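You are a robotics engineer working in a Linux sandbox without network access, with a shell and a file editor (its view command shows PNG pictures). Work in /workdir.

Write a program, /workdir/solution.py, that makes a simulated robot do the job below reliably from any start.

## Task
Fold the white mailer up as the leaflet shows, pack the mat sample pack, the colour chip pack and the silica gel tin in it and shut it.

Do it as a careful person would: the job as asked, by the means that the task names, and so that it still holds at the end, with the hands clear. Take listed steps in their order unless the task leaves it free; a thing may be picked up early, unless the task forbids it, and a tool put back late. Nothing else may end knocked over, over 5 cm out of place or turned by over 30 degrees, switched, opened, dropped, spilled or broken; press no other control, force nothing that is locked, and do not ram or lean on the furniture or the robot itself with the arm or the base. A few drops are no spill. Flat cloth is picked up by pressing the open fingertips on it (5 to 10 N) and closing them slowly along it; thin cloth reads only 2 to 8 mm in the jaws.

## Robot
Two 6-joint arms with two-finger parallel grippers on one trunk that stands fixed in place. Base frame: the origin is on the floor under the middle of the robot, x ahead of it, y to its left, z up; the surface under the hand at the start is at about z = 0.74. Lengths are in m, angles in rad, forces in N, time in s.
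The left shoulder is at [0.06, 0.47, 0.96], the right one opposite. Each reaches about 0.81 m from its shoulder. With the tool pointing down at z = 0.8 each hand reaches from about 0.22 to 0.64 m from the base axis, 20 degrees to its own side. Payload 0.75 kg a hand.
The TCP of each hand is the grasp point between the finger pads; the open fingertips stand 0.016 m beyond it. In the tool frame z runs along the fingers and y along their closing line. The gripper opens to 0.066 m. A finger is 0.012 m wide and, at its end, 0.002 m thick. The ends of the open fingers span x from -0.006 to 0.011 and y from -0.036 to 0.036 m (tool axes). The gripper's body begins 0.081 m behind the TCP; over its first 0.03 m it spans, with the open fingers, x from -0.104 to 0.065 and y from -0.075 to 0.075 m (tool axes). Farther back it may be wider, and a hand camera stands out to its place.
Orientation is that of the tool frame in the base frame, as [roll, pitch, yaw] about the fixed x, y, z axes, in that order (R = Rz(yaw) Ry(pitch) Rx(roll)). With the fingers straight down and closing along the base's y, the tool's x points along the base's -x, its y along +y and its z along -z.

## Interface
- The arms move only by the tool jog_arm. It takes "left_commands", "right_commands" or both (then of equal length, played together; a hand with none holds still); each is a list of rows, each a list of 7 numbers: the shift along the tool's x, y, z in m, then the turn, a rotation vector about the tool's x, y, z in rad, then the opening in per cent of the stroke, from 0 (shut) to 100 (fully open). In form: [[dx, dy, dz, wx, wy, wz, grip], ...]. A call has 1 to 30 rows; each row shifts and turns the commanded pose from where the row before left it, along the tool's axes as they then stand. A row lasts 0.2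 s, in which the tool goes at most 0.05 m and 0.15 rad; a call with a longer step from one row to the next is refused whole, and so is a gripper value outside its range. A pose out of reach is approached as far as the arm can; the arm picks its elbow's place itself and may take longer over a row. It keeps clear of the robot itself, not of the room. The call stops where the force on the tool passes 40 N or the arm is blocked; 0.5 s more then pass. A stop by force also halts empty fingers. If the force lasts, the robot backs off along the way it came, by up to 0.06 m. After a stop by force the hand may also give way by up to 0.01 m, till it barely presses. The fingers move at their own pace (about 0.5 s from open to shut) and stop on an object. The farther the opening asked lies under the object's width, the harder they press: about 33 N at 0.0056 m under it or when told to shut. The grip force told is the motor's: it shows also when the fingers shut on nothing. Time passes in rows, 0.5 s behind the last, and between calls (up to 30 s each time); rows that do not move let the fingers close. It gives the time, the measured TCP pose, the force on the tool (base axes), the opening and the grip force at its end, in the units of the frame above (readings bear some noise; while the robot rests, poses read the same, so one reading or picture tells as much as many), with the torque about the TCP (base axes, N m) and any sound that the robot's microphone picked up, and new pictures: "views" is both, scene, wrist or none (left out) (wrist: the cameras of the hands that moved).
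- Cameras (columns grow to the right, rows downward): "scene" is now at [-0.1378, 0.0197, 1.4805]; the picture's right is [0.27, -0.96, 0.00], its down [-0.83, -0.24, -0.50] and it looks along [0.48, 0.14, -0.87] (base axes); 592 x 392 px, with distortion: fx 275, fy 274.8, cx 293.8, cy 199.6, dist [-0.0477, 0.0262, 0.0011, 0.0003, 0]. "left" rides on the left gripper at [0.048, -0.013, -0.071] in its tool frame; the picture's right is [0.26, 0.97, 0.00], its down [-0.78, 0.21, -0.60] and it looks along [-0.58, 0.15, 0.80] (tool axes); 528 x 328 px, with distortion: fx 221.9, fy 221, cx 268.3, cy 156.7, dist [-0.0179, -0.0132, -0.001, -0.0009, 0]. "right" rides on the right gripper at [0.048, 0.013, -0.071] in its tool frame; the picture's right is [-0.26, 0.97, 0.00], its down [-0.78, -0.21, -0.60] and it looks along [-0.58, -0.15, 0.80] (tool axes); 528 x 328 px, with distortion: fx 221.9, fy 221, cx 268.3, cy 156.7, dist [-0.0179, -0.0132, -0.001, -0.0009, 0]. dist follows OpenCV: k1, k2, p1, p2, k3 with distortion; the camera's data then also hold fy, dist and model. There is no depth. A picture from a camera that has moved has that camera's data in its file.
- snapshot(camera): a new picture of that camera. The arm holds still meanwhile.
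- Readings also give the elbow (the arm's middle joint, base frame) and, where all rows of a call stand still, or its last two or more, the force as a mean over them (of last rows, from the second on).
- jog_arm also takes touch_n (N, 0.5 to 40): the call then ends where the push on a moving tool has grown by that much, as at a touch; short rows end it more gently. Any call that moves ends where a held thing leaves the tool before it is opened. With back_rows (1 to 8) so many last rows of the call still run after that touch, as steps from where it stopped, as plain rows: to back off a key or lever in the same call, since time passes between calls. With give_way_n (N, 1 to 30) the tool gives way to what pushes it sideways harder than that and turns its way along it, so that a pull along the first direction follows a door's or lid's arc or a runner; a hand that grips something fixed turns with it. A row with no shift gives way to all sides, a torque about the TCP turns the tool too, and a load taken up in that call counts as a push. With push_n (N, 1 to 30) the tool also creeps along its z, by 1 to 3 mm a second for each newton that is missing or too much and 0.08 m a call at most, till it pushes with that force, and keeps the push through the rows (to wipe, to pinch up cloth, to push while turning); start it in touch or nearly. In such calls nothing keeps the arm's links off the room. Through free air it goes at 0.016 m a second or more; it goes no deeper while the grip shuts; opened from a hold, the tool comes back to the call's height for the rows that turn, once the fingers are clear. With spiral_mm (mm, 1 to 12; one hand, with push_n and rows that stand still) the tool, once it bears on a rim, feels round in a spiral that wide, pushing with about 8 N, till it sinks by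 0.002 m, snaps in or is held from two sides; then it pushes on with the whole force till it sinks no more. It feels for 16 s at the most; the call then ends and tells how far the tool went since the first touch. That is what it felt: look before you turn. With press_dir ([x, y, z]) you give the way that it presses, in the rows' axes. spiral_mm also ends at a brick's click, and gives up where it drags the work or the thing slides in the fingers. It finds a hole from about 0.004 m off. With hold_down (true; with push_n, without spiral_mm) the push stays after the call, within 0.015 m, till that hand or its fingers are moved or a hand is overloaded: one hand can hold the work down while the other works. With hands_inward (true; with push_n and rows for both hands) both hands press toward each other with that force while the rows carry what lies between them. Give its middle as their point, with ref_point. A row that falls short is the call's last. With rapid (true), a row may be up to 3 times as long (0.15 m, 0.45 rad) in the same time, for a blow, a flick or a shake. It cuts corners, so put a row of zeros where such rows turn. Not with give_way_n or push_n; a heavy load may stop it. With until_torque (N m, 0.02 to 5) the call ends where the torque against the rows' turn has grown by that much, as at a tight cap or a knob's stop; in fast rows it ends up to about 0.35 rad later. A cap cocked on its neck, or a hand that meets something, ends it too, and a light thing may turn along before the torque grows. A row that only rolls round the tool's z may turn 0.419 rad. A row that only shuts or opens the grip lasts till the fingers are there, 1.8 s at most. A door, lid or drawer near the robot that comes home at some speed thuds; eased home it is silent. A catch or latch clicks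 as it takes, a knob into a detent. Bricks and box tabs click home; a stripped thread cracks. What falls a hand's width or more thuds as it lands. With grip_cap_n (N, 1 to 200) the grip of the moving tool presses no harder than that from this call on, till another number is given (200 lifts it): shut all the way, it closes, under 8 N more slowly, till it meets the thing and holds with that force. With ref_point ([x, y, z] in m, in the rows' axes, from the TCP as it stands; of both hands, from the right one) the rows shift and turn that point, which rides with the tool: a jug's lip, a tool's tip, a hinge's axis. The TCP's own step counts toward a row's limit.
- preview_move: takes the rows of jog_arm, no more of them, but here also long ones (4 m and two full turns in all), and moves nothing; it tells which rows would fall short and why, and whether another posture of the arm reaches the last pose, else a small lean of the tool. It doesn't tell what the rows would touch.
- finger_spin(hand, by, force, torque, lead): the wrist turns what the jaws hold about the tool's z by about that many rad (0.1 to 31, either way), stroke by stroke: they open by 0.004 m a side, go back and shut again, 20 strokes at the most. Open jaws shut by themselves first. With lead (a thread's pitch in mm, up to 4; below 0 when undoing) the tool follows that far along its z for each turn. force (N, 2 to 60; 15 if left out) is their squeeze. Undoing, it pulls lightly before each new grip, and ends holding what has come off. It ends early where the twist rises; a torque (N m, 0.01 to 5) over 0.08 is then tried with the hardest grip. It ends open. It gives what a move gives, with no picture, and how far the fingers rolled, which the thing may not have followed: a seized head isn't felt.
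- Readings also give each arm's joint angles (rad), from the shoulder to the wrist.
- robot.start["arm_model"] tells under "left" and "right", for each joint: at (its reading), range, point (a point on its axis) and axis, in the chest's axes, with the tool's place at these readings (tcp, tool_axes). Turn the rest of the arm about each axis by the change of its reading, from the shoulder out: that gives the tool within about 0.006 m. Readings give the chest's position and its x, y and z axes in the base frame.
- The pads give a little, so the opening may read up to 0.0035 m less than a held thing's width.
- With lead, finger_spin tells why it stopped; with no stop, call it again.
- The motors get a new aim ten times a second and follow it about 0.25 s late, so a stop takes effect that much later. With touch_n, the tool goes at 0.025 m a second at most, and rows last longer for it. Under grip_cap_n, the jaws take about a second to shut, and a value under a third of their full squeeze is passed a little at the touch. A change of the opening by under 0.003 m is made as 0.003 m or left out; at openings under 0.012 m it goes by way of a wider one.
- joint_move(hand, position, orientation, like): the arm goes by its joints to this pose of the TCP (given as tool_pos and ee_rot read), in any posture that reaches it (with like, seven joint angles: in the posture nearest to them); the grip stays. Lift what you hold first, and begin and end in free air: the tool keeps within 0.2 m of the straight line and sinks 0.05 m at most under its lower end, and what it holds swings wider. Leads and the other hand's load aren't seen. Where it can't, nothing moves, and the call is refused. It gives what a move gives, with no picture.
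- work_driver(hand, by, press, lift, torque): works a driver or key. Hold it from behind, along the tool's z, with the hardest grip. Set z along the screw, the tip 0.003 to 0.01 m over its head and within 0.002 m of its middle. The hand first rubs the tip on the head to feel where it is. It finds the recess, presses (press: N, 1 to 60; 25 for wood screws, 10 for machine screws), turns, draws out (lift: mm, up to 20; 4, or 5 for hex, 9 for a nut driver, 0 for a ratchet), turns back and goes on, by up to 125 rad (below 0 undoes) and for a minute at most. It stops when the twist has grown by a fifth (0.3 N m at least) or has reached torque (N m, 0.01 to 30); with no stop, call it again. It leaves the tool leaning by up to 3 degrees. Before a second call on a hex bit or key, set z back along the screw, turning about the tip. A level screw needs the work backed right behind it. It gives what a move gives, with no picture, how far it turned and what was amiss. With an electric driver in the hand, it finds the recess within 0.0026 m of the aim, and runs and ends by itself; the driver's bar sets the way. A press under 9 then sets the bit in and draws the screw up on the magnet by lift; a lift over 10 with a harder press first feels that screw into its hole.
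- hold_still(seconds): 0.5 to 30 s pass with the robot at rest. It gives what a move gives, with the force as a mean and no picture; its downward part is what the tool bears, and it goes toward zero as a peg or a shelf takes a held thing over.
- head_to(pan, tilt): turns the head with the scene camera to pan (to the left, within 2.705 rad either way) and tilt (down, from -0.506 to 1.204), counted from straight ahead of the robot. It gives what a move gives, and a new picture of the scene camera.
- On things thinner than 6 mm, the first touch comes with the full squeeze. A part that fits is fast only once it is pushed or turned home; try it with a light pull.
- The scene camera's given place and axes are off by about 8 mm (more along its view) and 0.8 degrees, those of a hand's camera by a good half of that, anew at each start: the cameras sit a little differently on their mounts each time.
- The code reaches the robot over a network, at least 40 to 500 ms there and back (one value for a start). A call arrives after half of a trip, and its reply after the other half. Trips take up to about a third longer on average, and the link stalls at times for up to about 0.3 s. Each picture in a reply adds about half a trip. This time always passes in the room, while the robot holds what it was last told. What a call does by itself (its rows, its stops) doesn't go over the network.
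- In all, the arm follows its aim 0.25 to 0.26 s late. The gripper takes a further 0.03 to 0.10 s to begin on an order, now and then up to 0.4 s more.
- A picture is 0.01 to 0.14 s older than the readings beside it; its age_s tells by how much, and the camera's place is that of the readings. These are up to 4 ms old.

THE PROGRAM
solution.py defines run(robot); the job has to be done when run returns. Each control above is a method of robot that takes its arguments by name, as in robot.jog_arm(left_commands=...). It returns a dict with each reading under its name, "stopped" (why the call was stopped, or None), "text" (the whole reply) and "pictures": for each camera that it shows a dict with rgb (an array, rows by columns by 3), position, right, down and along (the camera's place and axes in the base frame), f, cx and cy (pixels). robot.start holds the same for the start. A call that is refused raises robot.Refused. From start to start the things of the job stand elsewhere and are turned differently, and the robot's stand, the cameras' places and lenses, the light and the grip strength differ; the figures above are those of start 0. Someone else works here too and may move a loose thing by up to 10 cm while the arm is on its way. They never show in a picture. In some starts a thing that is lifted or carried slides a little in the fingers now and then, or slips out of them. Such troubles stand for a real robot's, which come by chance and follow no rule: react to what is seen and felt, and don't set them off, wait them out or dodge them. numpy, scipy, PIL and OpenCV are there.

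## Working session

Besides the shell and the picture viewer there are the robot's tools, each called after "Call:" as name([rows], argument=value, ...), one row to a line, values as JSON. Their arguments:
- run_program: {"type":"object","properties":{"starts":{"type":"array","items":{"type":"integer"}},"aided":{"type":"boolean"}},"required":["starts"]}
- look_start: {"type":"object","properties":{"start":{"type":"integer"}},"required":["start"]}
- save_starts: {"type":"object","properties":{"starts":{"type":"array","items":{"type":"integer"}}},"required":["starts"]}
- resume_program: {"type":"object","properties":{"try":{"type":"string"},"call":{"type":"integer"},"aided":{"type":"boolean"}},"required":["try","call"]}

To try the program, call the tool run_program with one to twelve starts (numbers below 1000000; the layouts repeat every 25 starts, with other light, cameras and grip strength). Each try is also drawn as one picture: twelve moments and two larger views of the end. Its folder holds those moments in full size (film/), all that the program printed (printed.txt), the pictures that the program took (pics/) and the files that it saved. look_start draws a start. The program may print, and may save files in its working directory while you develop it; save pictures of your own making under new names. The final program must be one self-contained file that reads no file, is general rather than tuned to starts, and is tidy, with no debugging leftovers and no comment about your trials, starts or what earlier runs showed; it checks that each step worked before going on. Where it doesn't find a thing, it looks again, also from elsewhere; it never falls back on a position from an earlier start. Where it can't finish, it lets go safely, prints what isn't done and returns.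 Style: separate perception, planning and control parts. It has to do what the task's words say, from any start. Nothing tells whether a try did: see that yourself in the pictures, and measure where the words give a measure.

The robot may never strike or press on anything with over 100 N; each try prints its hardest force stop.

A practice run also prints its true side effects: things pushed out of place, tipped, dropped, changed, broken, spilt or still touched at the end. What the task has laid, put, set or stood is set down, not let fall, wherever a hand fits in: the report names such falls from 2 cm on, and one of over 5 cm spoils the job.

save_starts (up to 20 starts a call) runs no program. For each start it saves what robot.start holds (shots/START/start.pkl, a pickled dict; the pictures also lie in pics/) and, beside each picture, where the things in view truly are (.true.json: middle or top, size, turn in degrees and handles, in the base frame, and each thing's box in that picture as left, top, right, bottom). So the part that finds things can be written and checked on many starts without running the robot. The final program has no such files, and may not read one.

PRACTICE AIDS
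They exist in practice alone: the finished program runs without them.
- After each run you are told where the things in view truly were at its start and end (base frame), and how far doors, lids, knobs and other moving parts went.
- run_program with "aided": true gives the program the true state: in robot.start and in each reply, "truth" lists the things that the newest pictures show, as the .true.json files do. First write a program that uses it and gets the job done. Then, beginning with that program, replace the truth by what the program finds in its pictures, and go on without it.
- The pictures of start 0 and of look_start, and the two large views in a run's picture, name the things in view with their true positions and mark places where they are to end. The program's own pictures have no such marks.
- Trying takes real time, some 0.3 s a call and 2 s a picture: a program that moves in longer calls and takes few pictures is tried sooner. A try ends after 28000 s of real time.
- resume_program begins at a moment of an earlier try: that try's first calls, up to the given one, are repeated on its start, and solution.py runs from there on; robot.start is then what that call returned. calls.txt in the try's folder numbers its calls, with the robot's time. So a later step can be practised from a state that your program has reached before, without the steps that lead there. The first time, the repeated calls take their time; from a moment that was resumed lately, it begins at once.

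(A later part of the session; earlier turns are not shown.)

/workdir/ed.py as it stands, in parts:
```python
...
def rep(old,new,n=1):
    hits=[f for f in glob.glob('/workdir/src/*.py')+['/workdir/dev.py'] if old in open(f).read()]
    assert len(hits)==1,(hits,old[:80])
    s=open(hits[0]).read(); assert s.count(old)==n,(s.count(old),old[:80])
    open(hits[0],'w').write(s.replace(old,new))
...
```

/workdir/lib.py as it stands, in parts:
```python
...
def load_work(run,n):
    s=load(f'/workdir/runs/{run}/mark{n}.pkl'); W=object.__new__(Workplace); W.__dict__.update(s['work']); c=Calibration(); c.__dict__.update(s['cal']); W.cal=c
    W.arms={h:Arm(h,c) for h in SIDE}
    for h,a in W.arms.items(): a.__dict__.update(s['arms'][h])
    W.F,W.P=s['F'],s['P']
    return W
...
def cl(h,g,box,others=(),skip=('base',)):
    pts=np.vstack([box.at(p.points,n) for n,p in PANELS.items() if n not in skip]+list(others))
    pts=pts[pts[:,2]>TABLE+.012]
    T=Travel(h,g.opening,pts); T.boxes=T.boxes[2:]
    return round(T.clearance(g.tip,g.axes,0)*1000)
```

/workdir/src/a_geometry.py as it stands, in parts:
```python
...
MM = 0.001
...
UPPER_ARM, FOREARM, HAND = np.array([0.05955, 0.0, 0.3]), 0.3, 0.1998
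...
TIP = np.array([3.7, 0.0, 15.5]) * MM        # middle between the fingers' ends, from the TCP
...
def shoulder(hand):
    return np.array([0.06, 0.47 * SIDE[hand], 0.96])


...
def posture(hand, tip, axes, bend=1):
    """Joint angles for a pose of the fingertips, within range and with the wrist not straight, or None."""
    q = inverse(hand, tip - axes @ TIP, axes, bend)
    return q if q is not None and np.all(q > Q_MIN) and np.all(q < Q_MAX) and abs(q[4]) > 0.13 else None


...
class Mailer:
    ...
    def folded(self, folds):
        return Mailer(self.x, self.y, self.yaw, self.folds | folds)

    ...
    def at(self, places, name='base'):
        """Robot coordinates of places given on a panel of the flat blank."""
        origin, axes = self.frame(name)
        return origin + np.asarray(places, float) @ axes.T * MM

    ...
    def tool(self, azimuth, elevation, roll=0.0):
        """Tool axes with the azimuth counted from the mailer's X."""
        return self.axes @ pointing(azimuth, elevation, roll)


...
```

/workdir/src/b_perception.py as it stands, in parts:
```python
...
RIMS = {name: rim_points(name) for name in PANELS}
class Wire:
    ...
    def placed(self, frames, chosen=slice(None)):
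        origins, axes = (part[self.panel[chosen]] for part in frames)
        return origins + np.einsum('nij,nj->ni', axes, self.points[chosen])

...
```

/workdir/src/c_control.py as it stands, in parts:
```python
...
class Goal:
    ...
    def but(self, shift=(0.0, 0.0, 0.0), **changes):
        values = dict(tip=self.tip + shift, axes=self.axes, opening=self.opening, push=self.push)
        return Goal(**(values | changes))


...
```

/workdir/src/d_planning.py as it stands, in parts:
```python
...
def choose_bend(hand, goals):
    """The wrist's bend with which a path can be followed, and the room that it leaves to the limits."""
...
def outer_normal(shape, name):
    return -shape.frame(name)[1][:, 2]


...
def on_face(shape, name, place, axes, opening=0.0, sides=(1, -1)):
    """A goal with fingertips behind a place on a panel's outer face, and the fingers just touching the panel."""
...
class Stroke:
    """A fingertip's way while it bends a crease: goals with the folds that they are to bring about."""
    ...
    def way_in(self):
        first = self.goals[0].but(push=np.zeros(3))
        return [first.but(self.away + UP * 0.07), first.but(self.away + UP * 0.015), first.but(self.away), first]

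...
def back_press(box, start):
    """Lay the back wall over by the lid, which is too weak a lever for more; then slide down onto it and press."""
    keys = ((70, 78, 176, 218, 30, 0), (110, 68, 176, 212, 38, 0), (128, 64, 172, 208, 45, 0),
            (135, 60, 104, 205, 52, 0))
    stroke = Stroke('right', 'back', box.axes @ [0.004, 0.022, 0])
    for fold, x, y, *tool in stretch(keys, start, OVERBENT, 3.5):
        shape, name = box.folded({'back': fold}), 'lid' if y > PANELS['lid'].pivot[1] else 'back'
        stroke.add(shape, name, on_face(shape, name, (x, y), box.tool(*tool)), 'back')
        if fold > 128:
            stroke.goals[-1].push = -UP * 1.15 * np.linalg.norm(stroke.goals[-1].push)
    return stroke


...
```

```bash
cd /workdir && cat src/e_job.py | tail -c +29001; cat dev.py; cat lib.py; cat lg.sh mk.sh
```

```text
hem square to the lid, and bring the lid down so that they enter the box."""
    box, hands, lid = work.box, work.hands, work.box.folds['lid']

    def both(goals_at, **options):
        hands.move({HAND_AT[s]: goals_at(s) for s in (1, -1)}, **options)

    def way(s):
        wing = box.folds['wing' + MARK[s]]
        return ([on_wing(box, s, lid + (2 - lid) * share, wing + (98 - wing) * share).but(push=-UP * 3)
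                 for share in spaced(0, 1, 1 / 14)]
                + [on_wing(box, s, fold, 98).but(push=-UP * 4) for fold in spaced(2, 58, 5)])

    grips = {s: on_wing(box, s, lid, box.folds['wing' + MARK[s]], 0.04) for s in (1, -1)}
    work.park('left')
    for s, grip in grips.items():
        above = grip.but(-0.05 * grip.axes[:, 2])
        work.travel(HAND_AT[s], above, grip, *way(s))
        hands.go(HAND_AT[s], above, above)
        hands.settle(HAND_AT[s])
    both(lambda s: [grips[s]], pace=0.01)
    for s, grip in grips.items():
        hands.work(HAND_AT[s], grip.but(opening=0.0), grip_cap_n=200)
    both(way, pace=0.008)
    hands.wait(20)
    work.box = box.folded({'lid': 33, 'wing+': 87, 'wing-': 87})
    loose = {s: on_wing(box, s, 57, 93, 0.012) for s in (1, -1)}
    both(lambda s: [loose[s]] * 3)
    both(lambda s: [loose[s].but(-0.026 * loose[s].axes[:, 2] + box.axes @ shift * MM)
                    for shift in ((0, 0, 0), (45 * s, 0, 5), (60 * s, 0, 60))], pace=0.01)
    work.survey(work.box, box)


def hold_by_ridge(work):
    """Hold the box down with the left hand's open fingers on top of its side wall, outside the lid's way."""
    box = work.box
    work.park('right')
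    on = Goal(box.at([-97, 0, 65.5]), sided(box, -1, 180, 54, 180), STROKE)
    work.approach('left', [on.but(UP * 0.03 - box.axes[:, 0] * 0.025), on.but(UP * 0.007), on.but(-UP * 0.002)])
    work.bear_down(25.0, 'left', inward=4.5 * box.axes[:, 0])


def leave_ridge(work):
    work.release('left', height=0.012)
    work.hands.go('left', work.arms['left'].goal.but(UP * 0.04 - work.box.axes[:, 0] * 0.03))


def bend_tuck(work):
    box, hands = work.box, work.hands
    lid, tuck = box.folds['lid'] + 2, box.folds['tuck']
    hold_by_ridge(work)
    way = [on_tuck(box, lid + (50 - lid) * share, tuck + (92 - tuck) * share) for share in spaced(0, 1, 1 / 14)]
    grip = on_tuck(box, lid, tuck, 0.05)
    aside = grip.but(-0.05 * grip.axes[:, 2])
    work.travel('right', aside, grip, *way)
    hands.go('right', aside, aside, grip, pace=0.01)
    hands.work('right', grip.but(opening=0.0), grip_cap_n=200)
    hands.go('right', *way, pace=0.01)
    hands.wait(15)
    hands.go('right', on_tuck(box, 46, 75), on_tuck(box, 42, 60), pace=0.01)
    work.box, loose = box.folded({'lid': 39, 'tuck': 52}), on_tuck(box, 41, 55, 0.03)
    hands.work('right', loose)
    hands.go('right', loose.but(-0.05 * loose.axes[:, 2]), pace=0.012)
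    leave_ridge(work)
    work.survey(work.box, box)


def shut_lid(work):
    box, hands = work.box, work.hands
    hold_by_ridge(work)
    first, *way = shutting_goals(box)
    work.approach('right', [first.but(-back * first.axes[:, 2]) for back in (0.05, 0.012, 0)], *way)
    hands.go('right', *way, pace=0.005)
    work.box = box.folded({'lid': 85, 'tuck': 96})
    hands.go('right', way[-1].but(tip=work.arms['right'].pose[0], push=-UP * 12))
    hands.wait(20)
    work.release('right')
    leave_ridge(work)
    work.survey(work.box, box.folded({'lid': 50, 'tuck': 72}))


def press_lid(work):
    work.park('left')
    path = pressing(work.box.at([0, -32, 64]), work.box.tool(150, 75, 0))
    work.approach('right', [path[0].but(UP * 0.03), *path])
    work.hands.go('right', *[path[-1].but(push=-UP * force) for force in (6, 12, 18)], pace=0.004)
    work.hands.wait(25)
    work.release('right')
    work.survey(work.box.folded({'lid': 90, 'tuck': 92}))


# ======================================================================================
# The job
# ======================================================================================

class Job:
    """Chooses each step by what was seen after the one before, so that a step that failed is done again."""

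    TRIES = 6

    def __init__(self, robot):
        self.work, self.tries = Workplace(robot), Counter()

    def off_bench(self, shift, swing):
        away = self.work.box.away_from(bench_for(self.work.box, self.work.bounds))
        return away[0] > shift or away[1] > swing

    def steps(self):
        """What is still to do, in order: a name for each step, and what does it."""
        yield from self.preparing()
        yield from self.folding()
        yield from self.packing()
        yield from self.shutting()

    def preparing(self):
        work = self.work
        if not work.calibrated:
            yield 'calibrate the arms', partial(work.calibrate, 3)
        if work.box.folds['front'] < 30:
            for name in PACK_SIZES:
                if name not in work.packs:
                    yield f'find the {name}', partial(work.seek_pack, name)
            area = work_area(slide_poses(work.box, bench_for(work.box, work.bounds), work.bounds))
            for pack in sorted(work.packs.values(), key=lambda pack: -abs(pack.y)):
                if pack.gap(area) < 0.008:
                    yield f'set the {pack.name} aside', partial(set_aside, work, pack.name, area)
        if work.box.folds['outer+'] + work.box.folds['outer-'] < 15:
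            limits = (0.02, 8) if work.calibrated < 2 or work.box.folds['front'] > 30 else (0.011, 4)
            if self.off_bench(1.0, 40):
                yield 'turn the blank round', partial(slide, work)
            if self.off_bench(*limits):
                yield f'slide the {"blank" if work.box.folds["back"] < 24 else "mailer"} to its place', partial(slide, work)
        if work.calibrated < 2:
            yield 'calibrate the arms at the bench', partial(work.calibrate, 5)

    def folding(self):
        work, folds = self.work, self.work.box.folds
        for s in (-1, 1):
            if folds['outer' + MARK[s]] < 15 and folds['inner' + MARK[s]] < 9:
                yield f'start the {HAND_AT[s]} inner wall', partial(
                    pinch_up, work, HAND_AT[s], 'inner' + MARK[s], (163 * s, 0), 90, 34, 7.5)
        if folds['front'] < 10:
            yield 'start the front wall', partial(pinch_up, work, 'right', 'front', (75, -49.5), 180, 31, 9)
        if folds['back'] < 24:
            yield 'prop the back wall', partial(prop_back, work)
        for wall, step in (('front', raise_front), ('back', raise_back)):
            if wall not in work.upright and (folds[wall] < 75 or self.tries[f'raise the {wall} wall'] < 4):
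                yield f'raise the {wall} wall', partial(step, work)
        for s in (-1, 1):
            walls = [wall for wall in ('front', 'back') if folds[f'{wall} ear{MARK[s]}'] < 68]
            if walls and folds['outer' + MARK[s]] < 15:
                yield f'turn the {HAND_AT[s]} ears in', partial(turn_ears_in, work, s, walls)
        walls = [wall for wall in ('front', 'back') if folds[wall] < 85]
        if walls and not work.locked and self.tries['square the walls'] < 2:
            yield 'square the walls', partial(square_walls, work, walls)
        for s in (1, -1):
            if folds['outer' + MARK[s]] < 30:
                yield f'raise the {HAND_AT[s]} side wall', partial(raise_side, work, s)
            if s not in work.locked:
                yield f'lock the {HAND_AT[s]} side wall', partial(roll_side, work, s)

    def packing(self):
        work = self.work
        for name in PACK_SIZES:
            if name not in work.packed:
                if work.box.folds['lid'] > -28:
                    yield 'bend the lid back', partial(swing_lid, work, -66, -38, 20)
                if name not in work.packs:
                    yield f'find the {name} again', partial(work.seek_pack, name)
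                yield f'pack the {name}', partial(put_in, work, name)

    def shutting(self):
        work, folds = self.work, self.work.box.folds
        if folds['lid'] < -15:
            yield 'set the lid upright', partial(swing_lid, work, 14, 0, 10)
        if folds['lid'] < 20:
            yield 'turn the wings in', partial(turn_wings_in, work)
        if folds['lid'] < 72 and folds['tuck'] < 35:
            yield 'bend the tuck flap', partial(bend_tuck, work)
        if folds['lid'] < 72:
            yield 'shut the lid', partial(shut_lid, work)
        if not self.tries['press the lid home'] or folds['lid'] < 86:
            yield 'press the lid home', partial(press_lid, work)

    def attempt(self, name, step):
        """Do a step. If it breaks off, get the hands clear and see how things stand."""
        self.tries[name] += 1
        try:
            step()
        except Trouble as trouble:
            print(f'Could not {name}: {trouble}.')
            self.work.let_go()
            if self.work.calibrated:
                with suppress(Trouble):
                    self.work.survey()

    def do(self):
        """Work until all is done or a step has failed too often. Gives the name of that step, or None."""
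        for name, step in iter(lambda: next(self.steps(), None), None):
            if self.tries[name] >= self.TRIES:
                return name
            self.attempt(name, step)
        return None


def run(robot):
    job = Job(robot)
    undone = job.do()
    with suppress(Trouble):
        job.work.park()
    print(f'Not done: could not {undone}, nor the steps after it.' if undone else 'The mailer is packed and shut.')


# ---------------------------------------------------------------- development harness
import pickle, os, time, traceback
np.set_printoptions(precision=1, suppress=True, linewidth=220)
_f = open('log.txt', 'w'); RESUME=None; STOP=None; EXP=None; MAXFAIL=3; TRACE=(); ONLY=None; STEPS=999; DONE=[]
def log(*a): print(*a, file=_f, flush=True)
TN={'front wall':'front','back wall':'back','lid':'lid','tuck flap':'tuck'}
for _w,_m in (('left','-'),('right','+')):
    for _a,_b in (('outer wall','outer'),('wall top','top'),('inner wall','inner'),('front ear','front ear'),('back ear','back ear'),('lid wing','wing')): TN[f'{_w} {_a}']=_b+_m
def short(k): return k.replace('front ear','FE').replace('back ear','BE').replace('outer','o').replace('inner','i').replace('top','t').replace('wing','w').replace('front','F').replace('back','B')
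class Proxy:
    def __init__(s,robot,n=0): s.robot=robot; s.n=n; s.start=robot.start; s.Refused=robot.Refused; s.last=robot.start; s.F={}; s.P={}; s.said={}; s.step=''; s.note(robot.start)
    def note(s,r):
        for t in r.get('truth') or []:
            if t['name'][13:] in TN and 'now' in t: s.F[TN[t['name'][13:]]]=t['now']
            elif t['name']=='white mailer' or t['name'] in PACK_SIZES:
                p=np.r_[np.array(t['centre'])*1000,t['yaw'],t['tilt']]; s.P[t['name']]=p; o=s.said.setdefault(t['name'],p)
                if np.abs(p-o)[:2].max()>7 and not (s.step.startswith(('slide','turn the blank')) if t['name']=='white mailer' else t['name'] in s.step and 'find' not in s.step and min(a.pose[0][2] for a in J.work.arms.values())<.762 or p[2]>760 or o[2]>760): log('   MOVED',s.n,t['name'][:6],o,'->',p)
                if np.abs(p-o)[:2].max()>7: s.said[t['name']]=p
    def __getattr__(s,name):
        def f(**k):
            try: r=getattr(s.robot,name)(**k)
            except s.Refused as e: s.n+=1; log('   refused',s.n,name,str(e)[:150]); raise
            s.n+=1; s.last=r; s.note(r)
            ex=[l[:170] for l in r['text'].split('\n') if l and not l.startswith(('clock','left_','right_','chest','head','left joints','right joints','stops so'))]
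            if ex and name!='snapshot': log('   !',s.n,*ex)
            if name=='jog_arm' and any(t in s.step for t in TRACE):
                f_=sys._getframe(1)
                while f_.f_code.co_name in ('call','move','go','work','settle','bear_down','both'): f_=f_.f_back
                log('    .',s.n,f'{f_.f_code.co_name}:{f_.f_lineno}',*[err(h,r) for h in SIDE if h+'_commands' in k],tru(ONLY))
            return r
        return f
import sys
def tru(only=None):
    P=J.work.hands.robot; b=P.P.get('white mailer'); return ('' if b is None else f"[{b[0]:.0f},{b[1]:.0f},{b[3]:.0f},t{b[4]:.0f}] ")+' '.join(sorted(f"{short(k)}={v:.0f}" for k,v in P.F.items() if abs(v)>2.5 and (only is None or k.startswith(only)) and not (k[-1] in '+-' and k[0]!='w' and (1 if k[-1]=='+' else -1) in J.work.locked)))
def err(h,r=None):
    a=J.work.arms[h]
    if r: a.read(r)
    p,R=a.pose; A=(J.work.box or BENCH).axes; return f"{h[0]} e{np.round(A.T@(p-a.goal.tip)*1000).astype(int)} F{np.round(A.T@a.force).astype(int)} o{a.opening*1000:.1f} g{J.work.hands.robot.last.get(h+'_grasp_force')}".replace('  ',' ').replace('[ ','[')
def flat(o):
    if isinstance(o,Counter): return o
    if isinstance(o,dict): return {k:flat(v) for k,v in o.items()}
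    if type(o) in (list,tuple): return type(o)(flat(v) for v in o)
    if type(o).__name__=='View': return ('VIEW',o.picture,o.place,o.axes,o.doubt)
    if type(o).__name__ in ('Goal','Mailer','Pack'): return ('OBJ',type(o).__name__,flat(o.__dict__))
    return o
def unflat(o):
    if isinstance(o,Counter): return o
    if isinstance(o,dict): return {k:unflat(v) for k,v in o.items()}
    if type(o) is tuple and len(o)==5 and isinstance(o[0],str) and o[0]=='VIEW': return View(*o[1:])
    if type(o) is tuple and len(o)==3 and isinstance(o[0],str) and o[0]=='OBJ':
        x=object.__new__(globals()[o[1]]); x.__dict__.update(unflat(o[2])); return x
    if type(o) in (list,tuple): return type(o)(unflat(v) for v in o)
    return o
def mark():
    W=J.work; P=W.hands.robot
    pickle.dump(flat(dict(n=P.n,F=P.F,P=P.P,tries=J.tries,work={k:v for k,v in W.__dict__.items() if k not in('hands','arms')},cal=W.hands.calibration.__dict__,arms={h:{k:v for k,v in a.__dict__.items() if k!='calibration'} for h,a in W.arms.items()})),open(f'mark{P.n}.pkl','wb'))
def diff(b):
    P=J.work.hands.robot; t=P.P.get('white mailer')
    return ('' if t is None else f"d({b.x*1000-t[0]:.0f},{b.y*1000-t[1]:.0f},{np.degrees(wrap(b.yaw-np.radians(t[3]))):.0f}) ")+' '.join(f"{short(k)}:{v:.0f}" for k,v in b.folds.items() if (abs(P.F[k]-v)>4.5 and k[0]!='t' or abs(P.F[k]-v)>9 if k in P.F else abs(v)>2.5 and not P.F))
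class Stop(Exception): pass
_attempt=Job.attempt
def attempt(s,name,step):
    P=s.work.hands.robot; P.step=name; n=P.n; t=time.time(); mark()
    DONE.append(name)
    if STOP and STOP in name or s.tries[name]>=MAXFAIL or len(DONE)>STEPS: log('stop before',name,n); raise Stop
    def wrapped():
        try: step()
        except Trouble as e:
            tb=[f for f in traceback.extract_tb(e.__traceback__) if f.name not in('wrapped','go','move','check','call')]; log('   TROUBLE',P.n,str(e)[:120],*[f'{f.name}:{f.lineno}' for f in tb],*[err(h) for h in SIDE if s.work.arms[h].goal],tru()); raise
    _attempt(s,name,wrapped); W=s.work
    x=''
    for k in PACK_SIZES:
        if k in name and k in P.P: x=f'true{P.P[k].astype(int)}'+(f' d({W.packs[k].x*1000-P.P[k][0]:.0f},{W.packs[k].y*1000-P.P[k][1]:.0f},{(np.degrees(W.packs[k].yaw)-P.P[k][3]+90)%180-90:.0f})' if k in W.packs else '')
    if 'calib' in name: x=f'foot {np.interp([-.08,0,.08],W.bounds[:,1],W.bounds[:,0])*1000} {[k[0] for k in W.packs]} {[len(q) for q in W.hands.calibration.series]}'
    log(f'{n} {name.replace("the ","")} {time.time()-t:.0f}s:',x,*([tru(),'|',diff(W.box) if W.box else '',*SH] if not x or 'calib' in name else [])); SH.clear()
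Job.attempt=attempt
SH=[]; _track=track
def track(views,shapes,fixed):
    f=_track(views,shapes,fixed); P=J.work.hands.robot; SH.append(f'{f.agreeing}/{f.expected}')
    pickle.dump(flat(dict(views=views,shapes=shapes,fixed=fixed,F=P.F,P=P.P,step=P.step,got=f.mailer)),open(f'survey{P.n}.pkl','wb')); return f
def run(robot):
    global J
    t0=time.time(); P=Proxy(robot); J=Job(P); W=J.work
    if RESUME:
        s=unflat(pickle.load(open(f'/workdir/runs/{RESUME[0]}/mark{RESUME[1]}.pkl','rb'))); P.n=s['n']; P.F=s['F']|P.F; P.P=s['P']|P.P; W.__dict__.update(s['work']); W.hands.calibration.__dict__.update(s['cal']); J.tries=Counter({k:v for k,v in s['tries'].items() if k.startswith(('square','press'))})
        for h,a in W.arms.items(): a.__dict__.update(s['arms'][h])
    try:
        log('END',EXP(W) if EXP else J.do()); W.park(); W.hands.wait(20); W.hands.picture('scene'); log('final',tru(),*[P.P.get(k) for k in PACK_SIZES])
    except Stop: pass
    except Exception: log(traceback.format_exc()[-900:])
    log('calls',P.n,'time',round(time.time()-t0),'cpu',round(time.process_time()))
import pickle,time,json,glob,sys
for _f in sorted(glob.glob('/workdir/src/[a-e]_*.py')): exec(compile(open(_f).read(),_f,'exec'))
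np.set_printoptions(precision=1,suppress=True,linewidth=200)
def save(n,im): cv2.imwrite('/workdir/v/'+n+'.png',im[...,::-1])
def seat_of(r,h):
    P=np.array(r[h+'_tool_pos']);S=Rotation.from_euler('xyz',r[h+'_ee_rot']).as_matrix();c,R=given_pose(r['pictures'][h])
    return inverse(h,P,S),(S.T@(c-P),S.T@R)
def draw(view,m,nudge=None,sc=2):
    im=cv2.resize(view.rgb,None,fx=sc,fy=sc,interpolation=cv2.INTER_CUBIC); o=Outline(view,m,nudge); off,fo=seek_edges(view,o,2.5)
    for u,f,l,su in zip((o.pixels+.5)*sc-.5,fo&(np.abs(off)<1.2),o.line,o.sure): cv2.circle(im,(int(round(u[0])),int(round(u[1]))),1,((0,255,255) if l else (0,255,0)) if f else ((255,0,255) if l else (255,0,0)) if su else (0,0,255),-1)
    return im
TN={'front wall':'front','back wall':'back','lid':'lid','tuck flap':'tuck'}
for _w,_m in (('left','-'),('right','+')):
    for _a,_b in (('outer wall','outer'),('wall top','top'),('inner wall','inner'),('front ear','front ear'),('back ear','back ear'),('lid wing','wing')): TN[f'{_w} {_a}']=_b+_m
def true_folds(T): return {TN[t['name'][13:]]:t['now'] for t in T or [] if t['name'][13:] in TN and 'now' in t}
def true_pose(T): return next(((*t['centre'][:2],np.radians(t['yaw'])) for t in T or [] if t['name']=='white mailer'),None)
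exec(open('/workdir/hand.py').read())
def load_view(f):
    d=pickle.load(open(f,'rb')); v=View(d['picture'],d['place'],d['axes'],d['doubt']); b=d['box']; return v,Mailer(*b),d
def unflat(o):
    if isinstance(o,Counter): return o
    if isinstance(o,dict): return {k:unflat(v) for k,v in o.items()}
    if type(o) is tuple and len(o)==5 and isinstance(o[0],str) and o[0]=='VIEW': return View(*o[1:])
    if type(o) is tuple and len(o)==3 and isinstance(o[0],str) and o[0]=='OBJ':
        x=object.__new__(globals()[o[1]]); x.__dict__.update(unflat(o[2])); return x
    if type(o) in (list,tuple): return type(o)(unflat(v) for v in o)
    return o
def load(f): return unflat(pickle.load(open(f,'rb')))
def load_work(run,n):
    s=load(f'/workdir/runs/{run}/mark{n}.pkl'); W=object.__new__(Workplace); W.__dict__.update(s['work']); c=Calibration(); c.__dict__.update(s['cal']); W.cal=c
    W.arms={h:Arm(h,c) for h in SIDE}
    for h,a in W.arms.items(): a.__dict__.update(s['arms'][h])
    W.F,W.P=s['F'],s['P']
    return W
def pic(f):
    j=json.load(open(f[:-4]+'.json')); j['rgb']=cv2.imread(f)[...,::-1].copy(); return j
def cl(h,g,box,others=(),skip=('base',)):
    pts=np.vstack([box.at(p.points,n) for n,p in PANELS.items() if n not in skip]+list(others))
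    pts=pts[pts[:,2]>TABLE+.012]
    T=Travel(h,g.opening,pts); T.boxes=T.boxes[2:]
    return round(T.clearance(g.tip,g.axes,0)*1000)
cd /workdir; for d in $(ls -d runs/* | tail -${1:-1}); do echo "#### $d"; ln -sfn $d last; cat $d/log.txt | cut -c1-260; done
cd /workdir; cat src/[a-e]_*.py dev.py "$@" > solution.py; python -m pyflakes solution.py 2>/dev/null | grep -v 'imported but\|redefinition' ; python -c "import ast;ast.parse(open('solution.py').read())"
```

```bash
cd /workdir && cat ed.py && cat > t.py <<'E'
from ed import *
rep("""    keys = ((70, 78, 176, 218, 30, 0), (110, 68, 176, 212, 38, 0), (128, 64, 172, 208, 45, 0),
            (135, 60, 104, 205, 52, 0))
    stroke = Stroke('right', 'back', box.axes @ [0.004, 0.022, 0])""","""    keys = ((70, 76, 172, 203, 20, 0), (100, 68, 172, 205, 32, 0), (128, 64, 168, 208, 45, 0),
            (135, 60, 104, 205, 52, 0))
    stroke = Stroke('right', 'back', box.axes @ [0.045, 0.018, 0])""")
E
python t.py; cat > t.py <<'E'
from lib import *
W=load_work('080_start5',303)
for dx,dy in ((0,0),(.011,0),(0,.03),(-.03,-.03)):
  for b in (62,75):
    box=W.box.folded({'back':b,'lid':10}); box=box.placed(.415+dx,dy,-np.pi/2)
    st=back_press(box,b-4); gs=st.way_in()+st.goals
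    print(dx,dy,b,choose_bend('right',gs),[int(posture('right',g.tip,g.axes) is not None) for g in gs][:8])
E
python t.py; cat > exp.py <<'E'
RESUME=('080_start5',303); STOP='bend the lid back'; TRACE=('raise the back',); ONLY=('back','front','lid','wing')
E
sh mk.sh exp.py
```

```text
import glob
def rep(old,new,n=1):
    hits=[f for f in glob.glob('/workdir/src/*.py')+['/workdir/dev.py'] if old in open(f).read()]
    assert len(hits)==1,(hits,old[:80])
    s=open(hits[0]).read(); assert s.count(old)==n,(s.count(old),old[:80])
    open(hits[0],'w').write(s.replace(old,new))
def repdef(start,end,new):
    """replace from start up to (not including) end"""
    hits=[f for f in glob.glob('/workdir/src/*.py') if start in open(f).read()]
    assert len(hits)==1,(hits,start)
    s=open(hits[0]).read(); assert s.count(start)==1; i=s.index(start); j=s.index(end,i+len(start))
    open(hits[0],'w').write(s[:i]+new+s[j:])
0 0 62 (1, -1.0) [1, 0, 0, 0, 0, 1, 1, 1]
0 0 75 (1, np.float64(0.1234440414158482)) [1, 1, 1, 1, 1, 1, 1, 1]
0.011 0 62 (1, -1.0) [0, 0, 0, 0, 0, 0, 1, 1]
0.011 0 75 (1, np.float64(0.07297902813358781)) [1, 1, 1, 1, 1, 1, 1, 1]
0 0.03 62 (1, -1.0) [0, 0, 0, 0, 0, 0, 0, 1]
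0 0.03 75 (1, np.float64(0.07651183118782012)) [1, 1, 1, 1, 1, 1, 1, 1]
-0.03 -0.03 62 (1, np.float64(0.14579472811195182)) [1, 1, 1, 1, 1, 1, 1, 1]
-0.03 -0.03 75 (1, np.float64(0.26239323466319786)) [1, 1, 1, 1, 1, 1, 1, 1]
```

Call:
resume_program(try="080_start5", call=303, aided=true)

```text
start 5: the program ran to its end; ended at 745 s after 72 calls; force stops 0; side effects: none; picture: runs/081_start5/film.png
truly, at the start (base frame, m): white mailer middle [0.268, 0.029, 0.741], turned -99.0 degrees; mat sample pack middle [0.519, -0.276, 0.748], turned 151.0 degrees; white mailer inside top [0.272, 0.029, 0.743], turned -99.0 degrees; colour chip pack middle [0.528, 0.235, 0.748], turned 35.0 degrees; silica gel tin middle [0.358, 0.313, 0.748], turned -143.0 degrees; white mailer right back ear middle [0.33, -0.1, 0.741], turned to 0.0 degrees (shut 90.0, open 0.0); white mailer back wall middle [0.35, 0.016, 0.741], turned to -0.0 degrees (shut 90.0, open 0.0); white mailer right lid wing middle [0.413, -0.104, 0.741], turned to 0.0 degrees (shut 90.0, open 0.0); white mailer lid middle [0.43, 0.004, 0.741], turned to -0.0 degrees (shut 90.0, open 0.0); white mailer right outer wall middle [0.248, -0.098, 0.741], turned to -0.0 degrees (shut 90.0, open 0.0); white mailer left back ear middle [0.367, 0.133, 0.741], turned to 0.0 degrees (shut 90.0, open 0.0); white mailer left inner wall middle [0.298, 0.223, 0.741], turned to 0.0 degrees (shut 90.0, open 0.0); white mailer left wall top middle [0.293, 0.19, 0.741], turned to 0.0 degrees (shut 90.0, open 0.0); white mailer right wall top middle [0.242, -0.132, 0.741], turned to 0.0 degrees (shut 90.0, open 0.0); white mailer left outer wall middle [0.288, 0.157, 0.741], turned to -0.0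 degrees (shut 90.0, open 0.0); white mailer left lid wing middle [0.447, 0.112, 0.741], turned to 0.0 degrees (shut 90.0, open 0.0)
truly, at the end (base frame, m): white mailer middle [0.418, 0.003, 0.742], turned -87.0 degrees; mat sample pack middle [0.437, -0.367, 0.748], turned -176.0 degrees; white mailer inside top [0.422, 0.003, 0.743], turned -87.0 degrees; colour chip pack middle [0.335, 0.371, 0.748], turned -178.0 degrees; silica gel tin middle [0.491, 0.372, 0.748], turned 2.0 degrees; white mailer left front ear middle [0.353, 0.117, 0.77], turned to -11.8 degrees (shut 90.0, open 0.0); white mailer right front ear middle [0.366, -0.118, 0.77], turned to -11.8 degrees (shut 90.0, open 0.0); white mailer front wall middle [0.364, 0.0, 0.772], turned to 86.8 degrees (shut 90.0, open 0.0); white mailer left lid wing middle [0.491, 0.116, 0.85], turned to 0.1 degrees (shut 90.0, open 0.0); white mailer left outer wall middle [0.412, 0.131, 0.741], turned to -0.0 degrees (shut 90.0, open 0.0); white mailer right lid wing middle [0.5, -0.103, 0.851], turned to 6.5 degrees (shut 90.0, open 0.0); white mailer right outer wall middle [0.425, -0.126, 0.742], turned to 0.0 degrees (shut 90.0, open 0.0); white mailer left wall top middle [0.41, 0.165, 0.742], turned to 1.2 degrees (shut 90.0, open 0.0); white mailer left inner wall middle [0.408, 0.197, 0.751], turned to 16.1 degrees (shut 90.0, open 0.0); white mailer right wall top middle [0.427, -0.16, 0.742], turned to 0.0 degrees (shut 90.0, open 0.0); white mailer lid middle [0.497, 0.007, 0.85], turned to 1.2 degrees (shut 90.0, open 0.0)
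truly, parts that move: white mailer right back ear turns from 90 (shut) to 0 (open) degrees: 0 at the start, -1 to 0 on the way, -1 at the end; white mailer back wall turns from 90 (shut) to 0 (open) degrees: -0 at the start, -0.4 to 81.6 on the way, 75.9 at the end; white mailer right lid wing turns from 90 (shut) to 0 (open) degrees: 0 at the start, 0 to 17.8 on the way, 6.5 at the end; white mailer lid turns from 90 (shut) to 0 (open) degrees: -0 at the start, -0.3 to 11.6 on the way, 1.2 at the end; white mailer right outer wall turns from 90 (shut) to 0 (open) degrees: -0 at the start, -0 to 0.6 on the way, 0 at the end; white mailer left back ear turns from 90 (shut) to 0 (open) degrees: 0 at the start, -5.9 to 0 on the way, -1 at the end; white mailer left inner wall turns from 90 (shut) to 0 (open) degrees: 0 at the start, 0 to 16.4 on the way, 16.1 at the end; white mailer left wall top turns from 90 (shut) to 0 (open) degrees: 0 at the start, -0.1 to 1.3 on the way, 1.2 at the end
Could not raise the back wall: the right hand does not reach [ 0.5 -0.1  0.9].
Could not raise the back wall: the right hand does not reach [ 0.5 -0.1  0.9].
```

```bash
cd /workdir && sh lg.sh 1
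```

```text
#### runs/081_start5
    . 306 hold:1606 l e[0 1 2] F[0 0 1] o0.0 g25.5 [419,3,-87,t0] B=39 F=87 FE+=-12 FE-=-12 w+=6
    . 307 hold:1607 l e[-1 0 1] F[-1 -2 3] o0.0 g25.5 [419,2,-87,t0] B=39 F=87 FE+=-12 FE-=-12 w+=6
    . 308 hold:1608 l e[0 0 0] F[3 2 8] o0.0 g26.2 [419,2,-87,t0] B=39 F=87 FE+=-12 FE-=-12 w+=6
    . 309 hold:1608 l e[0 0 0] F[5 4 22] o0.0 g25.6 [419,3,-87,t0] B=39 F=87 FE+=-12 FE-=-12 w+=6
    . 311 reach:1959 r e[0 0 1] F[1 -5 2] o66.0 g0.0 [419,3,-87,t0] B=39 F=87 FE+=-12 FE-=-12 w+=6
    . 312 reach:1961 r e[-1 -1 2] F[3 -5 2] o66.0 g0.1 [419,3,-87,t0] B=39 F=87 FE+=-12 FE-=-12 w+=6
    . 313 overbend:1966 r e[2 66 51] F[-2 6 -1] o66.0 g0.1 [419,3,-87,t1] B=39 F=87 FE+=-12 FE-=-12 lid=5 w+=6
    . 314 overbend:1966 r e[1 5 5] F[-1 2 4] o66.0 g0.1 [419,3,-87,t0] B=39 BE-=-3 F=87 FE+=-12 FE-=-12 lid=12 w+=6
    . 316 overbend:1969 r e[0 1 0] F[-1 1 -2] o66.0 g0.1 [419,3,-87,t0] B=77 F=87 FE+=-12 FE-=-12 lid=11 w+=6
    . 317 release:1613 l e[-1 0 0] F[2 1 -2] o0.0 g26.0 [419,3,-87,t0] B=76 F=87 FE+=-12 FE-=-12 lid=11 w+=6
    . 319 look_from:1637 l e[1 1 1] F[2 1 -2] o66.0 g0.0 [419,3,-87,t0] B=76 F=87 FE+=-12 FE-=-12 w+=6
303 raise back wall 33s:  [419,3,-87,t0] B=76 F=87 FE+=-12 FE-=-12 i+=17 i-=16 w+=6 | d(2,-2,-0)  821/1052
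    . 330 hold:1606 l e[-1 1 2] F[-1 0 1] o0.0 g25.4 [419,3,-87,t0] B=76 F=87 FE+=-12 FE-=-12 w+=6
    . 331 hold:1607 l e[-2 1 1] F[-2 -2 2] o0.0 g25.7 [419,2,-87,t0] B=76 F=87 FE+=-12 FE-=-12 w+=6
    . 332 hold:1608 l e[0 0 0] F[2 2 8] o0.0 g26.0 [419,2,-87,t0] B=76 F=87 FE+=-12 FE-=-12 w+=6
    . 333 hold:1608 l e[0 0 0] F[1 0 24] o0.0 g25.3 [419,2,-87,t0] B=76 F=87 FE+=-12 FE-=-12 w+=6
   TROUBLE 334 the right hand does not reach [ 0.5 -0.1  0.9] raise_back:2010 reach:1959 solve:910 l e[0 0 0] F[4 2 23] o0.0 g25.9 r e[1 1 1] F[1 -8 0] o66.0 g0.1 [418,2,-87,t0] B=76 F=87 FE+=-12 FE-=-12 i+=17 i-=16 w+=6
    . 335 let_go:1626 r e[0 -1 -2] F[0 -1 -1] o66.0 g0.1 [418,2,-87,t0] B=76 F=87 FE+=-12 FE-=-12 w+=6
    . 336 let_go:1626 r e[0 -1 -2] F[0 -1 0] o66.0 g0.0 [418,2,-87,t0] B=76 F=87 FE+=-12 FE-=-12 w+=6
    . 337 let_go:1626 r e[0 1 1] F[1 -4 0] o66.0 g0.1 [418,2,-87,t0] B=76 F=87 FE+=-12 FE-=-12 w+=6
    . 338 let_go:1626 l e[1 2 2] F[0 0 -2] o0.0 g25.8 [419,2,-87,t0] B=76 F=87 FE+=-12 FE-=-12 w+=6
    . 339 let_go:1626 l e[1 2 2] F[0 1 -2] o0.0 g25.8 [419,2,-87,t0] B=76 F=87 FE+=-12 FE-=-12 w+=6
    . 340 let_go:1626 l e[0 1 -1] F[1 3 -4] o0.0 g26.4 [419,2,-87,t0] B=76 F=87 FE+=-12 FE-=-12 w+=6
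    . 341 let_go:1626 l e[0 1 -1] F[2 2 -3] o0.0 g26.4 [419,2,-87,t0] B=76 F=87 FE+=-12 FE-=-12 w+=6
    . 343 look_from:1637 l e[0 0 1] F[1 1 -2] o66.0 g0.1 [419,2,-87,t0] B=76 F=87 FE+=-12 FE-=-12 w+=6
327 raise back wall 24s:  [419,2,-87,t0] B=76 F=87 FE+=-12 FE-=-12 i+=17 i-=16 w+=6 | d(2,-2,-0)  833/1061
    . 354 hold:1606 l e[0 1 1] F[0 0 1] o0.0 g25.6 [419,2,-87,t0] B=76 F=87 FE+=-12 FE-=-12 w+=6
    . 355 hold:1607 l e[-2 0 1] F[-1 -3 2] o0.0 g25.8 [419,2,-87,t0] B=76 F=87 FE+=-12 FE-=-12 w+=6
    . 356 hold:1608 l e[0 -1 -1] F[2 2 9] o0.0 g26.0 [418,3,-87,t0] B=76 F=87 FE+=-12 FE-=-12 w+=6
    . 357 hold:1608 l e[0 0 0] F[4 1 22] o0.0 g25.7 [418,3,-87,t0] B=76 F=87 FE+=-12 FE-=-12 w+=6
   TROUBLE 358 the right hand does not reach [ 0.5 -0.1  0.9] raise_back:2010 reach:1959 solve:910 l e[0 0 0] F[2 1 24] o0.0 g25.1 r e[0 0 2] F[1 -6 2] o66.0 g0.0 [418,3,-87,t0] B=76 F=87 FE+=-12 FE-=-12 i+=17 i-=16 w+=6
    . 359 let_go:1626 r e[0 0 1] F[2 -8 0] o66.0 g0.0 [418,3,-87,t0] B=76 F=87 FE+=-12 FE-=-12 w+=6
    . 360 let_go:1626 r e[0 0 1] F[0 -8 0] o66.0 g0.0 [418,3,-87,t0] B=76 F=87 FE+=-12 FE-=-12 w+=6
    . 361 let_go:1626 r e[0 0 1] F[0 0 1] o66.0 g0.1 [418,3,-87,t0] B=76 F=87 FE+=-12 FE-=-12 w+=6
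    . 362 let_go:1626 l e[1 2 2] F[1 1 -3] o0.0 g25.7 [418,3,-87,t0] B=76 F=87 FE+=-12 FE-=-12 w+=6
    . 363 let_go:1626 l e[1 2 2] F[1 1 -3] o0.0 g25.8 [418,3,-87,t0] B=76 F=87 FE+=-12 FE-=-12 w+=6
    . 364 let_go:1626 l e[0 0 -1] F[2 2 -4] o0.0 g25.7 [418,3,-87,t0] B=76 F=87 FE+=-12 FE-=-12 w+=6
    . 365 let_go:1626 l e[0 1 0] F[2 3 -2] o0.0 g25.9 [418,3,-87,t0] B=76 F=87 FE+=-12 FE-=-12 w+=6
    . 367 look_from:1637 l e[1 1 1] F[0 1 -2] o66.0 g0.0 [418,3,-87,t0] B=76 F=87 FE+=-12 FE-=-12 w+=6
351 raise back wall 22s:  [418,3,-87,t0] B=76 F=87 FE+=-12 FE-=-12 i+=17 i-=16 w+=6 | d(3,-2,-0)  833/1056
stop before raise the back wall 375
calls 375 time 79 cpu 21
```

```bash
cd /workdir && cat > t.py <<'E'
from lib import *
W=load_work('080_start5',303)
def pen(shape,g):
    # how far the wing / ear rim lies inside the closed fingers, measured along the lid normal
    worst=0
    for name in ('wing+','back ear+'):
        pts=shape.at(np.c_[RIMS[name][0],np.zeros(len(RIMS[name][0]))],name); n=outer_normal(shape,name)
        for d in range(0,30):
            p=(pts-n*d*MM-g.tip)@g.axes/MM; b=-p[:,2]
            ins=(b>0)&(b<97)&(p[:,0]>-5.5-.34*b)&(p[:,0]<5.5+.21*b)&(np.abs(p[:,1])<2.6+.41*b)
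            if not ins.any(): break
        worst=max(worst,d)
    return worst
for b,el in ((66,20),(80,25),(100,30),(120,40)):
  box=W.box.folded({'back':b,'lid':3,'wing+':5}).placed(.424,0.01,np.radians(-87))
  for az in (185,192,200):
    row=[]
    for roll in (-90,-60,-30,0,90):
        g=on_face(box,'lid',(76,165),box.tool(az,el,roll)); g2=g.but(box.axes@[.045,.018,0]); 
        q=posture('right',g2.tip,g2.axes); w=np.linalg.norm(g2.tip-g2.axes@TIP-g2.axes[:,2]*HAND-shoulder('right'))
        row.append(f"r{roll}: pen{pen(box,g)} w{w*1000:.0f} cl{cl('right',g,box)} q6={'-' if q is None else round(q[5],1)}")
    print(b,az,*row,sep=' | ')
E
python t.py
```

```text
66 | 185 | r-90: pen18 w549 cl24 q6=2.7 | r-60: pen17 w547 cl24 q6=- | r-30: pen26 w550 cl24 q6=-2.5 | r0: pen19 w553 cl24 q6=-2.0 | r90: pen12 w554 cl22 q6=-0.4
66 | 192 | r-90: pen13 w572 cl26 q6=2.8 | r-60: pen11 w570 cl26 q6=- | r-30: pen19 w572 cl26 q6=-2.5 | r0: pen14 w575 cl26 q6=-1.9 | r90: pen9 w578 cl22 q6=-0.4
66 | 200 | r-90: pen8 w598 cl29 q6=- | r-60: pen4 w597 cl29 q6=- | r-30: pen12 w599 cl29 q6=- | r0: pen9 w602 cl29 q6=- | r90: pen5 w604 cl25 q6=-
80 | 185 | r-90: pen11 w522 cl26 q6=2.7 | r-60: pen17 w523 cl26 q6=- | r-30: pen20 w525 cl26 q6=-2.6 | r0: pen13 w526 cl26 q6=-2.0 | r90: pen6 w528 cl22 q6=-0.5
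80 | 192 | r-90: pen6 w545 cl28 q6=2.7 | r-60: pen11 w544 cl28 q6=- | r-30: pen13 w546 cl28 q6=-2.5 | r0: pen7 w548 cl28 q6=-2.0 | r90: pen3 w550 cl24 q6=-0.4
80 | 200 | r-90: pen3 w570 cl31 q6=2.8 | r-60: pen4 w570 cl31 q6=- | r-30: pen7 w572 cl31 q6=-2.5 | r0: pen5 w572 cl31 q6=-1.9 | r90: pen0 w576 cl27 q6=-0.3
100 | 185 | r-90: pen5 w483 cl29 q6=2.6 | r-60: pen11 w485 cl29 q6=- | r-30: pen8 w486 cl29 q6=-2.6 | r0: pen8 w485 cl26 q6=-2.1 | r90: pen1 w489 cl27 q6=-0.5
100 | 192 | r-90: pen1 w504 cl32 q6=2.7 | r-60: pen6 w506 cl32 q6=- | r-30: pen5 w507 cl32 q6=-2.6 | r0: pen2 w506 cl29 q6=-2.0 | r90: pen0 w511 cl29 q6=-0.5
100 | 200 | r-90: pen0 w529 cl35 q6=2.7 | r-60: pen0 w530 cl35 q6=- | r-30: pen0 w531 cl35 q6=-2.5 | r0: pen0 w531 cl34 q6=-2.0 | r90: pen0 w537 cl32 q6=-0.4
120 | 185 | r-90: pen0 w453 cl37 q6=2.7 | r-60: pen0 w454 cl37 q6=- | r-30: pen0 w453 cl34 q6=-2.5 | r0: pen1 w456 cl32 q6=-2.0 | r90: pen0 w460 cl38 q6=-0.4
120 | 192 | r-90: pen0 w472 cl40 q6=2.7 | r-60: pen0 w472 cl39 q6=- | r-30: pen0 w472 cl38 q6=-2.5 | r0: pen0 w475 cl35 q6=-2.0 | r90: pen0 w479 cl42 q6=-0.4
120 | 200 | r-90: pen0 w494 cl44 q6=2.7 | r-60: pen0 w495 cl43 q6=- | r-30: pen0 w495 cl42 q6=-2.5 | r0: pen0 w497 cl41 q6=-2.0 | r90: pen0 w502 cl44 q6=-0.4
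```

```bash
cd /workdir && cat > t.py <<'E'
from ed import *
rep("""    keys = ((70, 76, 172, 203, 20, 0), (100, 68, 172, 205, 32, 0), (128, 64, 168, 208, 45, 0),
            (135, 60, 104, 205, 52, 0))""","""    keys = ((66, 78, 168, 185, 20, 90), (85, 72, 170, 195, 27, 90), (128, 64, 168, 205, 48, 80),
            (135, 60, 104, 205, 55, 75))""")
E
python t.py; cat > t.py <<'E'
from lib import *
W=load_work('080_start5',303)
for dx,dy in ((0,0),(.02,0.01),(0,.04),(-.03,-.03)):
  for b in (62,75):
    box=W.box.folded({'back':b,'lid':3}); box=box.placed(.415+dx,dy,-np.pi/2)
    st=back_press(box,b-4); gs=st.way_in()+st.goals
    print(dx,dy,b,choose_bend('right',gs),[int(posture('right',g.tip,g.axes) is not None) for g in gs][:8])
print([cl('right',g,box.folded({'back':f})) for f,g in zip(st.folds,st.goals)])
E
python t.py; cat > exp.py <<'E'
RESUME=('081_start5',327); STOP='bend the lid back'; TRACE=('raise the back',); ONLY=('back','front','lid','wing')
E
sh mk.sh exp.py
```

```text
0 0 62 (1, np.float64(0.1804515871609913)) [1, 1, 1, 1, 1, 1, 1, 1]
0 0 75 (1, np.float64(0.2656340732826785)) [1, 1, 1, 1, 1, 1, 1, 1]
0.02 0.01 62 (1, np.float64(0.09896369130721183)) [1, 1, 1, 1, 1, 1, 1, 1]
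0.02 0.01 75 (1, np.float64(0.1911540358117858)) [1, 1, 1, 1, 1, 1, 1, 1]
0 0.04 62 (1, np.float64(0.13547435680106545)) [1, 1, 1, 1, 1, 1, 1, 1]
0 0.04 75 (1, np.float64(0.21866859853637455)) [1, 1, 1, 1, 1, 1, 1, 1]
-0.03 -0.03 62 (1, np.float64(0.29004006468118426)) [1, 1, 1, 1, 1, 1, 1, 1]
-0.03 -0.03 75 (1, np.float64(0.37076057623888237)) [1, 1, 1, 1, 1, 1, 1, 1]
[23, 23, 24, 25, 26, 28, 29, 31, 33, 34, 36, 38, 41, 43, 45, 47, 49, 39, 37, 41, 45, 48, 52, 55]
```

Call:
resume_program(try="081_start5", call=327, aided=true)

```text
start 5: the program ran to its end; ended at 883 s after 74 calls; force stops 0; side effects: none; picture: runs/082_start5/film.png
truly, at the start (base frame, m): white mailer middle [0.268, 0.029, 0.741], turned -99.0 degrees; mat sample pack middle [0.519, -0.276, 0.748], turned 151.0 degrees; white mailer inside top [0.272, 0.029, 0.743], turned -99.0 degrees; colour chip pack middle [0.528, 0.235, 0.748], turned 35.0 degrees; silica gel tin middle [0.358, 0.313, 0.748], turned -143.0 degrees; white mailer right back ear middle [0.33, -0.1, 0.741], turned to 0.0 degrees (shut 90.0, open 0.0); white mailer back wall middle [0.35, 0.016, 0.741], turned to -0.0 degrees (shut 90.0, open 0.0); white mailer right lid wing middle [0.413, -0.104, 0.741], turned to 0.0 degrees (shut 90.0, open 0.0); white mailer lid middle [0.43, 0.004, 0.741], turned to -0.0 degrees (shut 90.0, open 0.0); white mailer right outer wall middle [0.248, -0.098, 0.741], turned to -0.0 degrees (shut 90.0, open 0.0); white mailer left back ear middle [0.367, 0.133, 0.741], turned to 0.0 degrees (shut 90.0, open 0.0); white mailer left inner wall middle [0.298, 0.223, 0.741], turned to 0.0 degrees (shut 90.0, open 0.0); white mailer left wall top middle [0.293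, 0.19, 0.741], turned to 0.0 degrees (shut 90.0, open 0.0); white mailer right wall top middle [0.242, -0.132, 0.741], turned to 0.0 degrees (shut 90.0, open 0.0); white mailer left outer wall middle [0.288, 0.157, 0.741], turned to -0.0 degrees (shut 90.0, open 0.0); white mailer left lid wing middle [0.447, 0.112, 0.741], turned to 0.0 degrees (shut 90.0, open 0.0)
truly, at the end (base frame, m): white mailer middle [0.408, 0.0, 0.741], turned -91.0 degrees; mat sample pack middle [0.437, -0.367, 0.748], turned -176.0 degrees; white mailer inside top [0.412, 0.0, 0.743], turned -91.0 degrees; colour chip pack middle [0.335, 0.371, 0.748], turned -178.0 degrees; silica gel tin middle [0.491, 0.372, 0.748], turned 2.0 degrees; white mailer right front ear middle [0.347, -0.116, 0.77], turned to -11.7 degrees (shut 90.0, open 0.0); white mailer left front ear middle [0.351, 0.118, 0.77], turned to -11.7 degrees (shut 90.0, open 0.0); white mailer front wall middle [0.354, 0.001, 0.772], turned to 86.5 degrees (shut 90.0, open 0.0); white mailer right lid wing middle [0.467, -0.11, 0.853], turned to 6.3 degrees (shut 90.0, open 0.0); white mailer left lid wing middle [0.474, 0.108, 0.853], turned to 0.1 degrees (shut 90.0, open 0.0); white mailer right outer wall middle [0.406, -0.129, 0.742], turned to 0.0 degrees (shut 90.0, open 0.0); white mailer tuck flap middle [0.479, -0.001, 0.93], turned to 0.0 degrees (shut 90.0, open 0.0); white mailer lid middle [0.472, -0.001, 0.853], turned to 0.6 degrees (shut 90.0, open 0.0); white mailer left outer wall middle [0.41, 0.129, 0.741], turned to -0.0 degrees (shut 90.0, open 0.0); white mailer right wall top middle [0.405, -0.163, 0.742], turned to -0.0 degrees (shut 90.0, open 0.0); white mailer left wall top middle [0.411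, 0.163, 0.742], turned to 1.3 degrees (shut 90.0, open 0.0)
truly, parts that move: white mailer right back ear turns from 90 (shut) to 0 (open) degrees: 0 at the start, -15.1 to 0 on the way, -2.9 at the end; white mailer back wall turns from 90 (shut) to 0 (open) degrees: -0 at the start, -0 to 143.3 on the way, 83.9 at the end; white mailer right lid wing turns from 90 (shut) to 0 (open) degrees: 0 at the start, 0 to 6.5 on the way, 6.3 at the end; white mailer lid turns from 90 (shut) to 0 (open) degrees: -0 at the start, -0.3 to 11.6 on the way, 0.6 at the end; white mailer right outer wall turns from 90 (shut) to 0 (open) degrees: -0 at the start, -0 to 0.5 on the way, 0 at the end; white mailer left back ear turns from 90 (shut) to 0 (open) degrees: 0 at the start, -15.1 to 0 on the way, -2.9 at the end; white mailer left inner wall turns from 90 (shut) to 0 (open) degrees: 0 at the start, 0 to 16.1 on the way, 16 at the end; white mailer left wall top turns from 90 (shut) to 0 (open) degrees: 0 at the start, -0.1 to 1.5 on the way, 1.3 at the end
```

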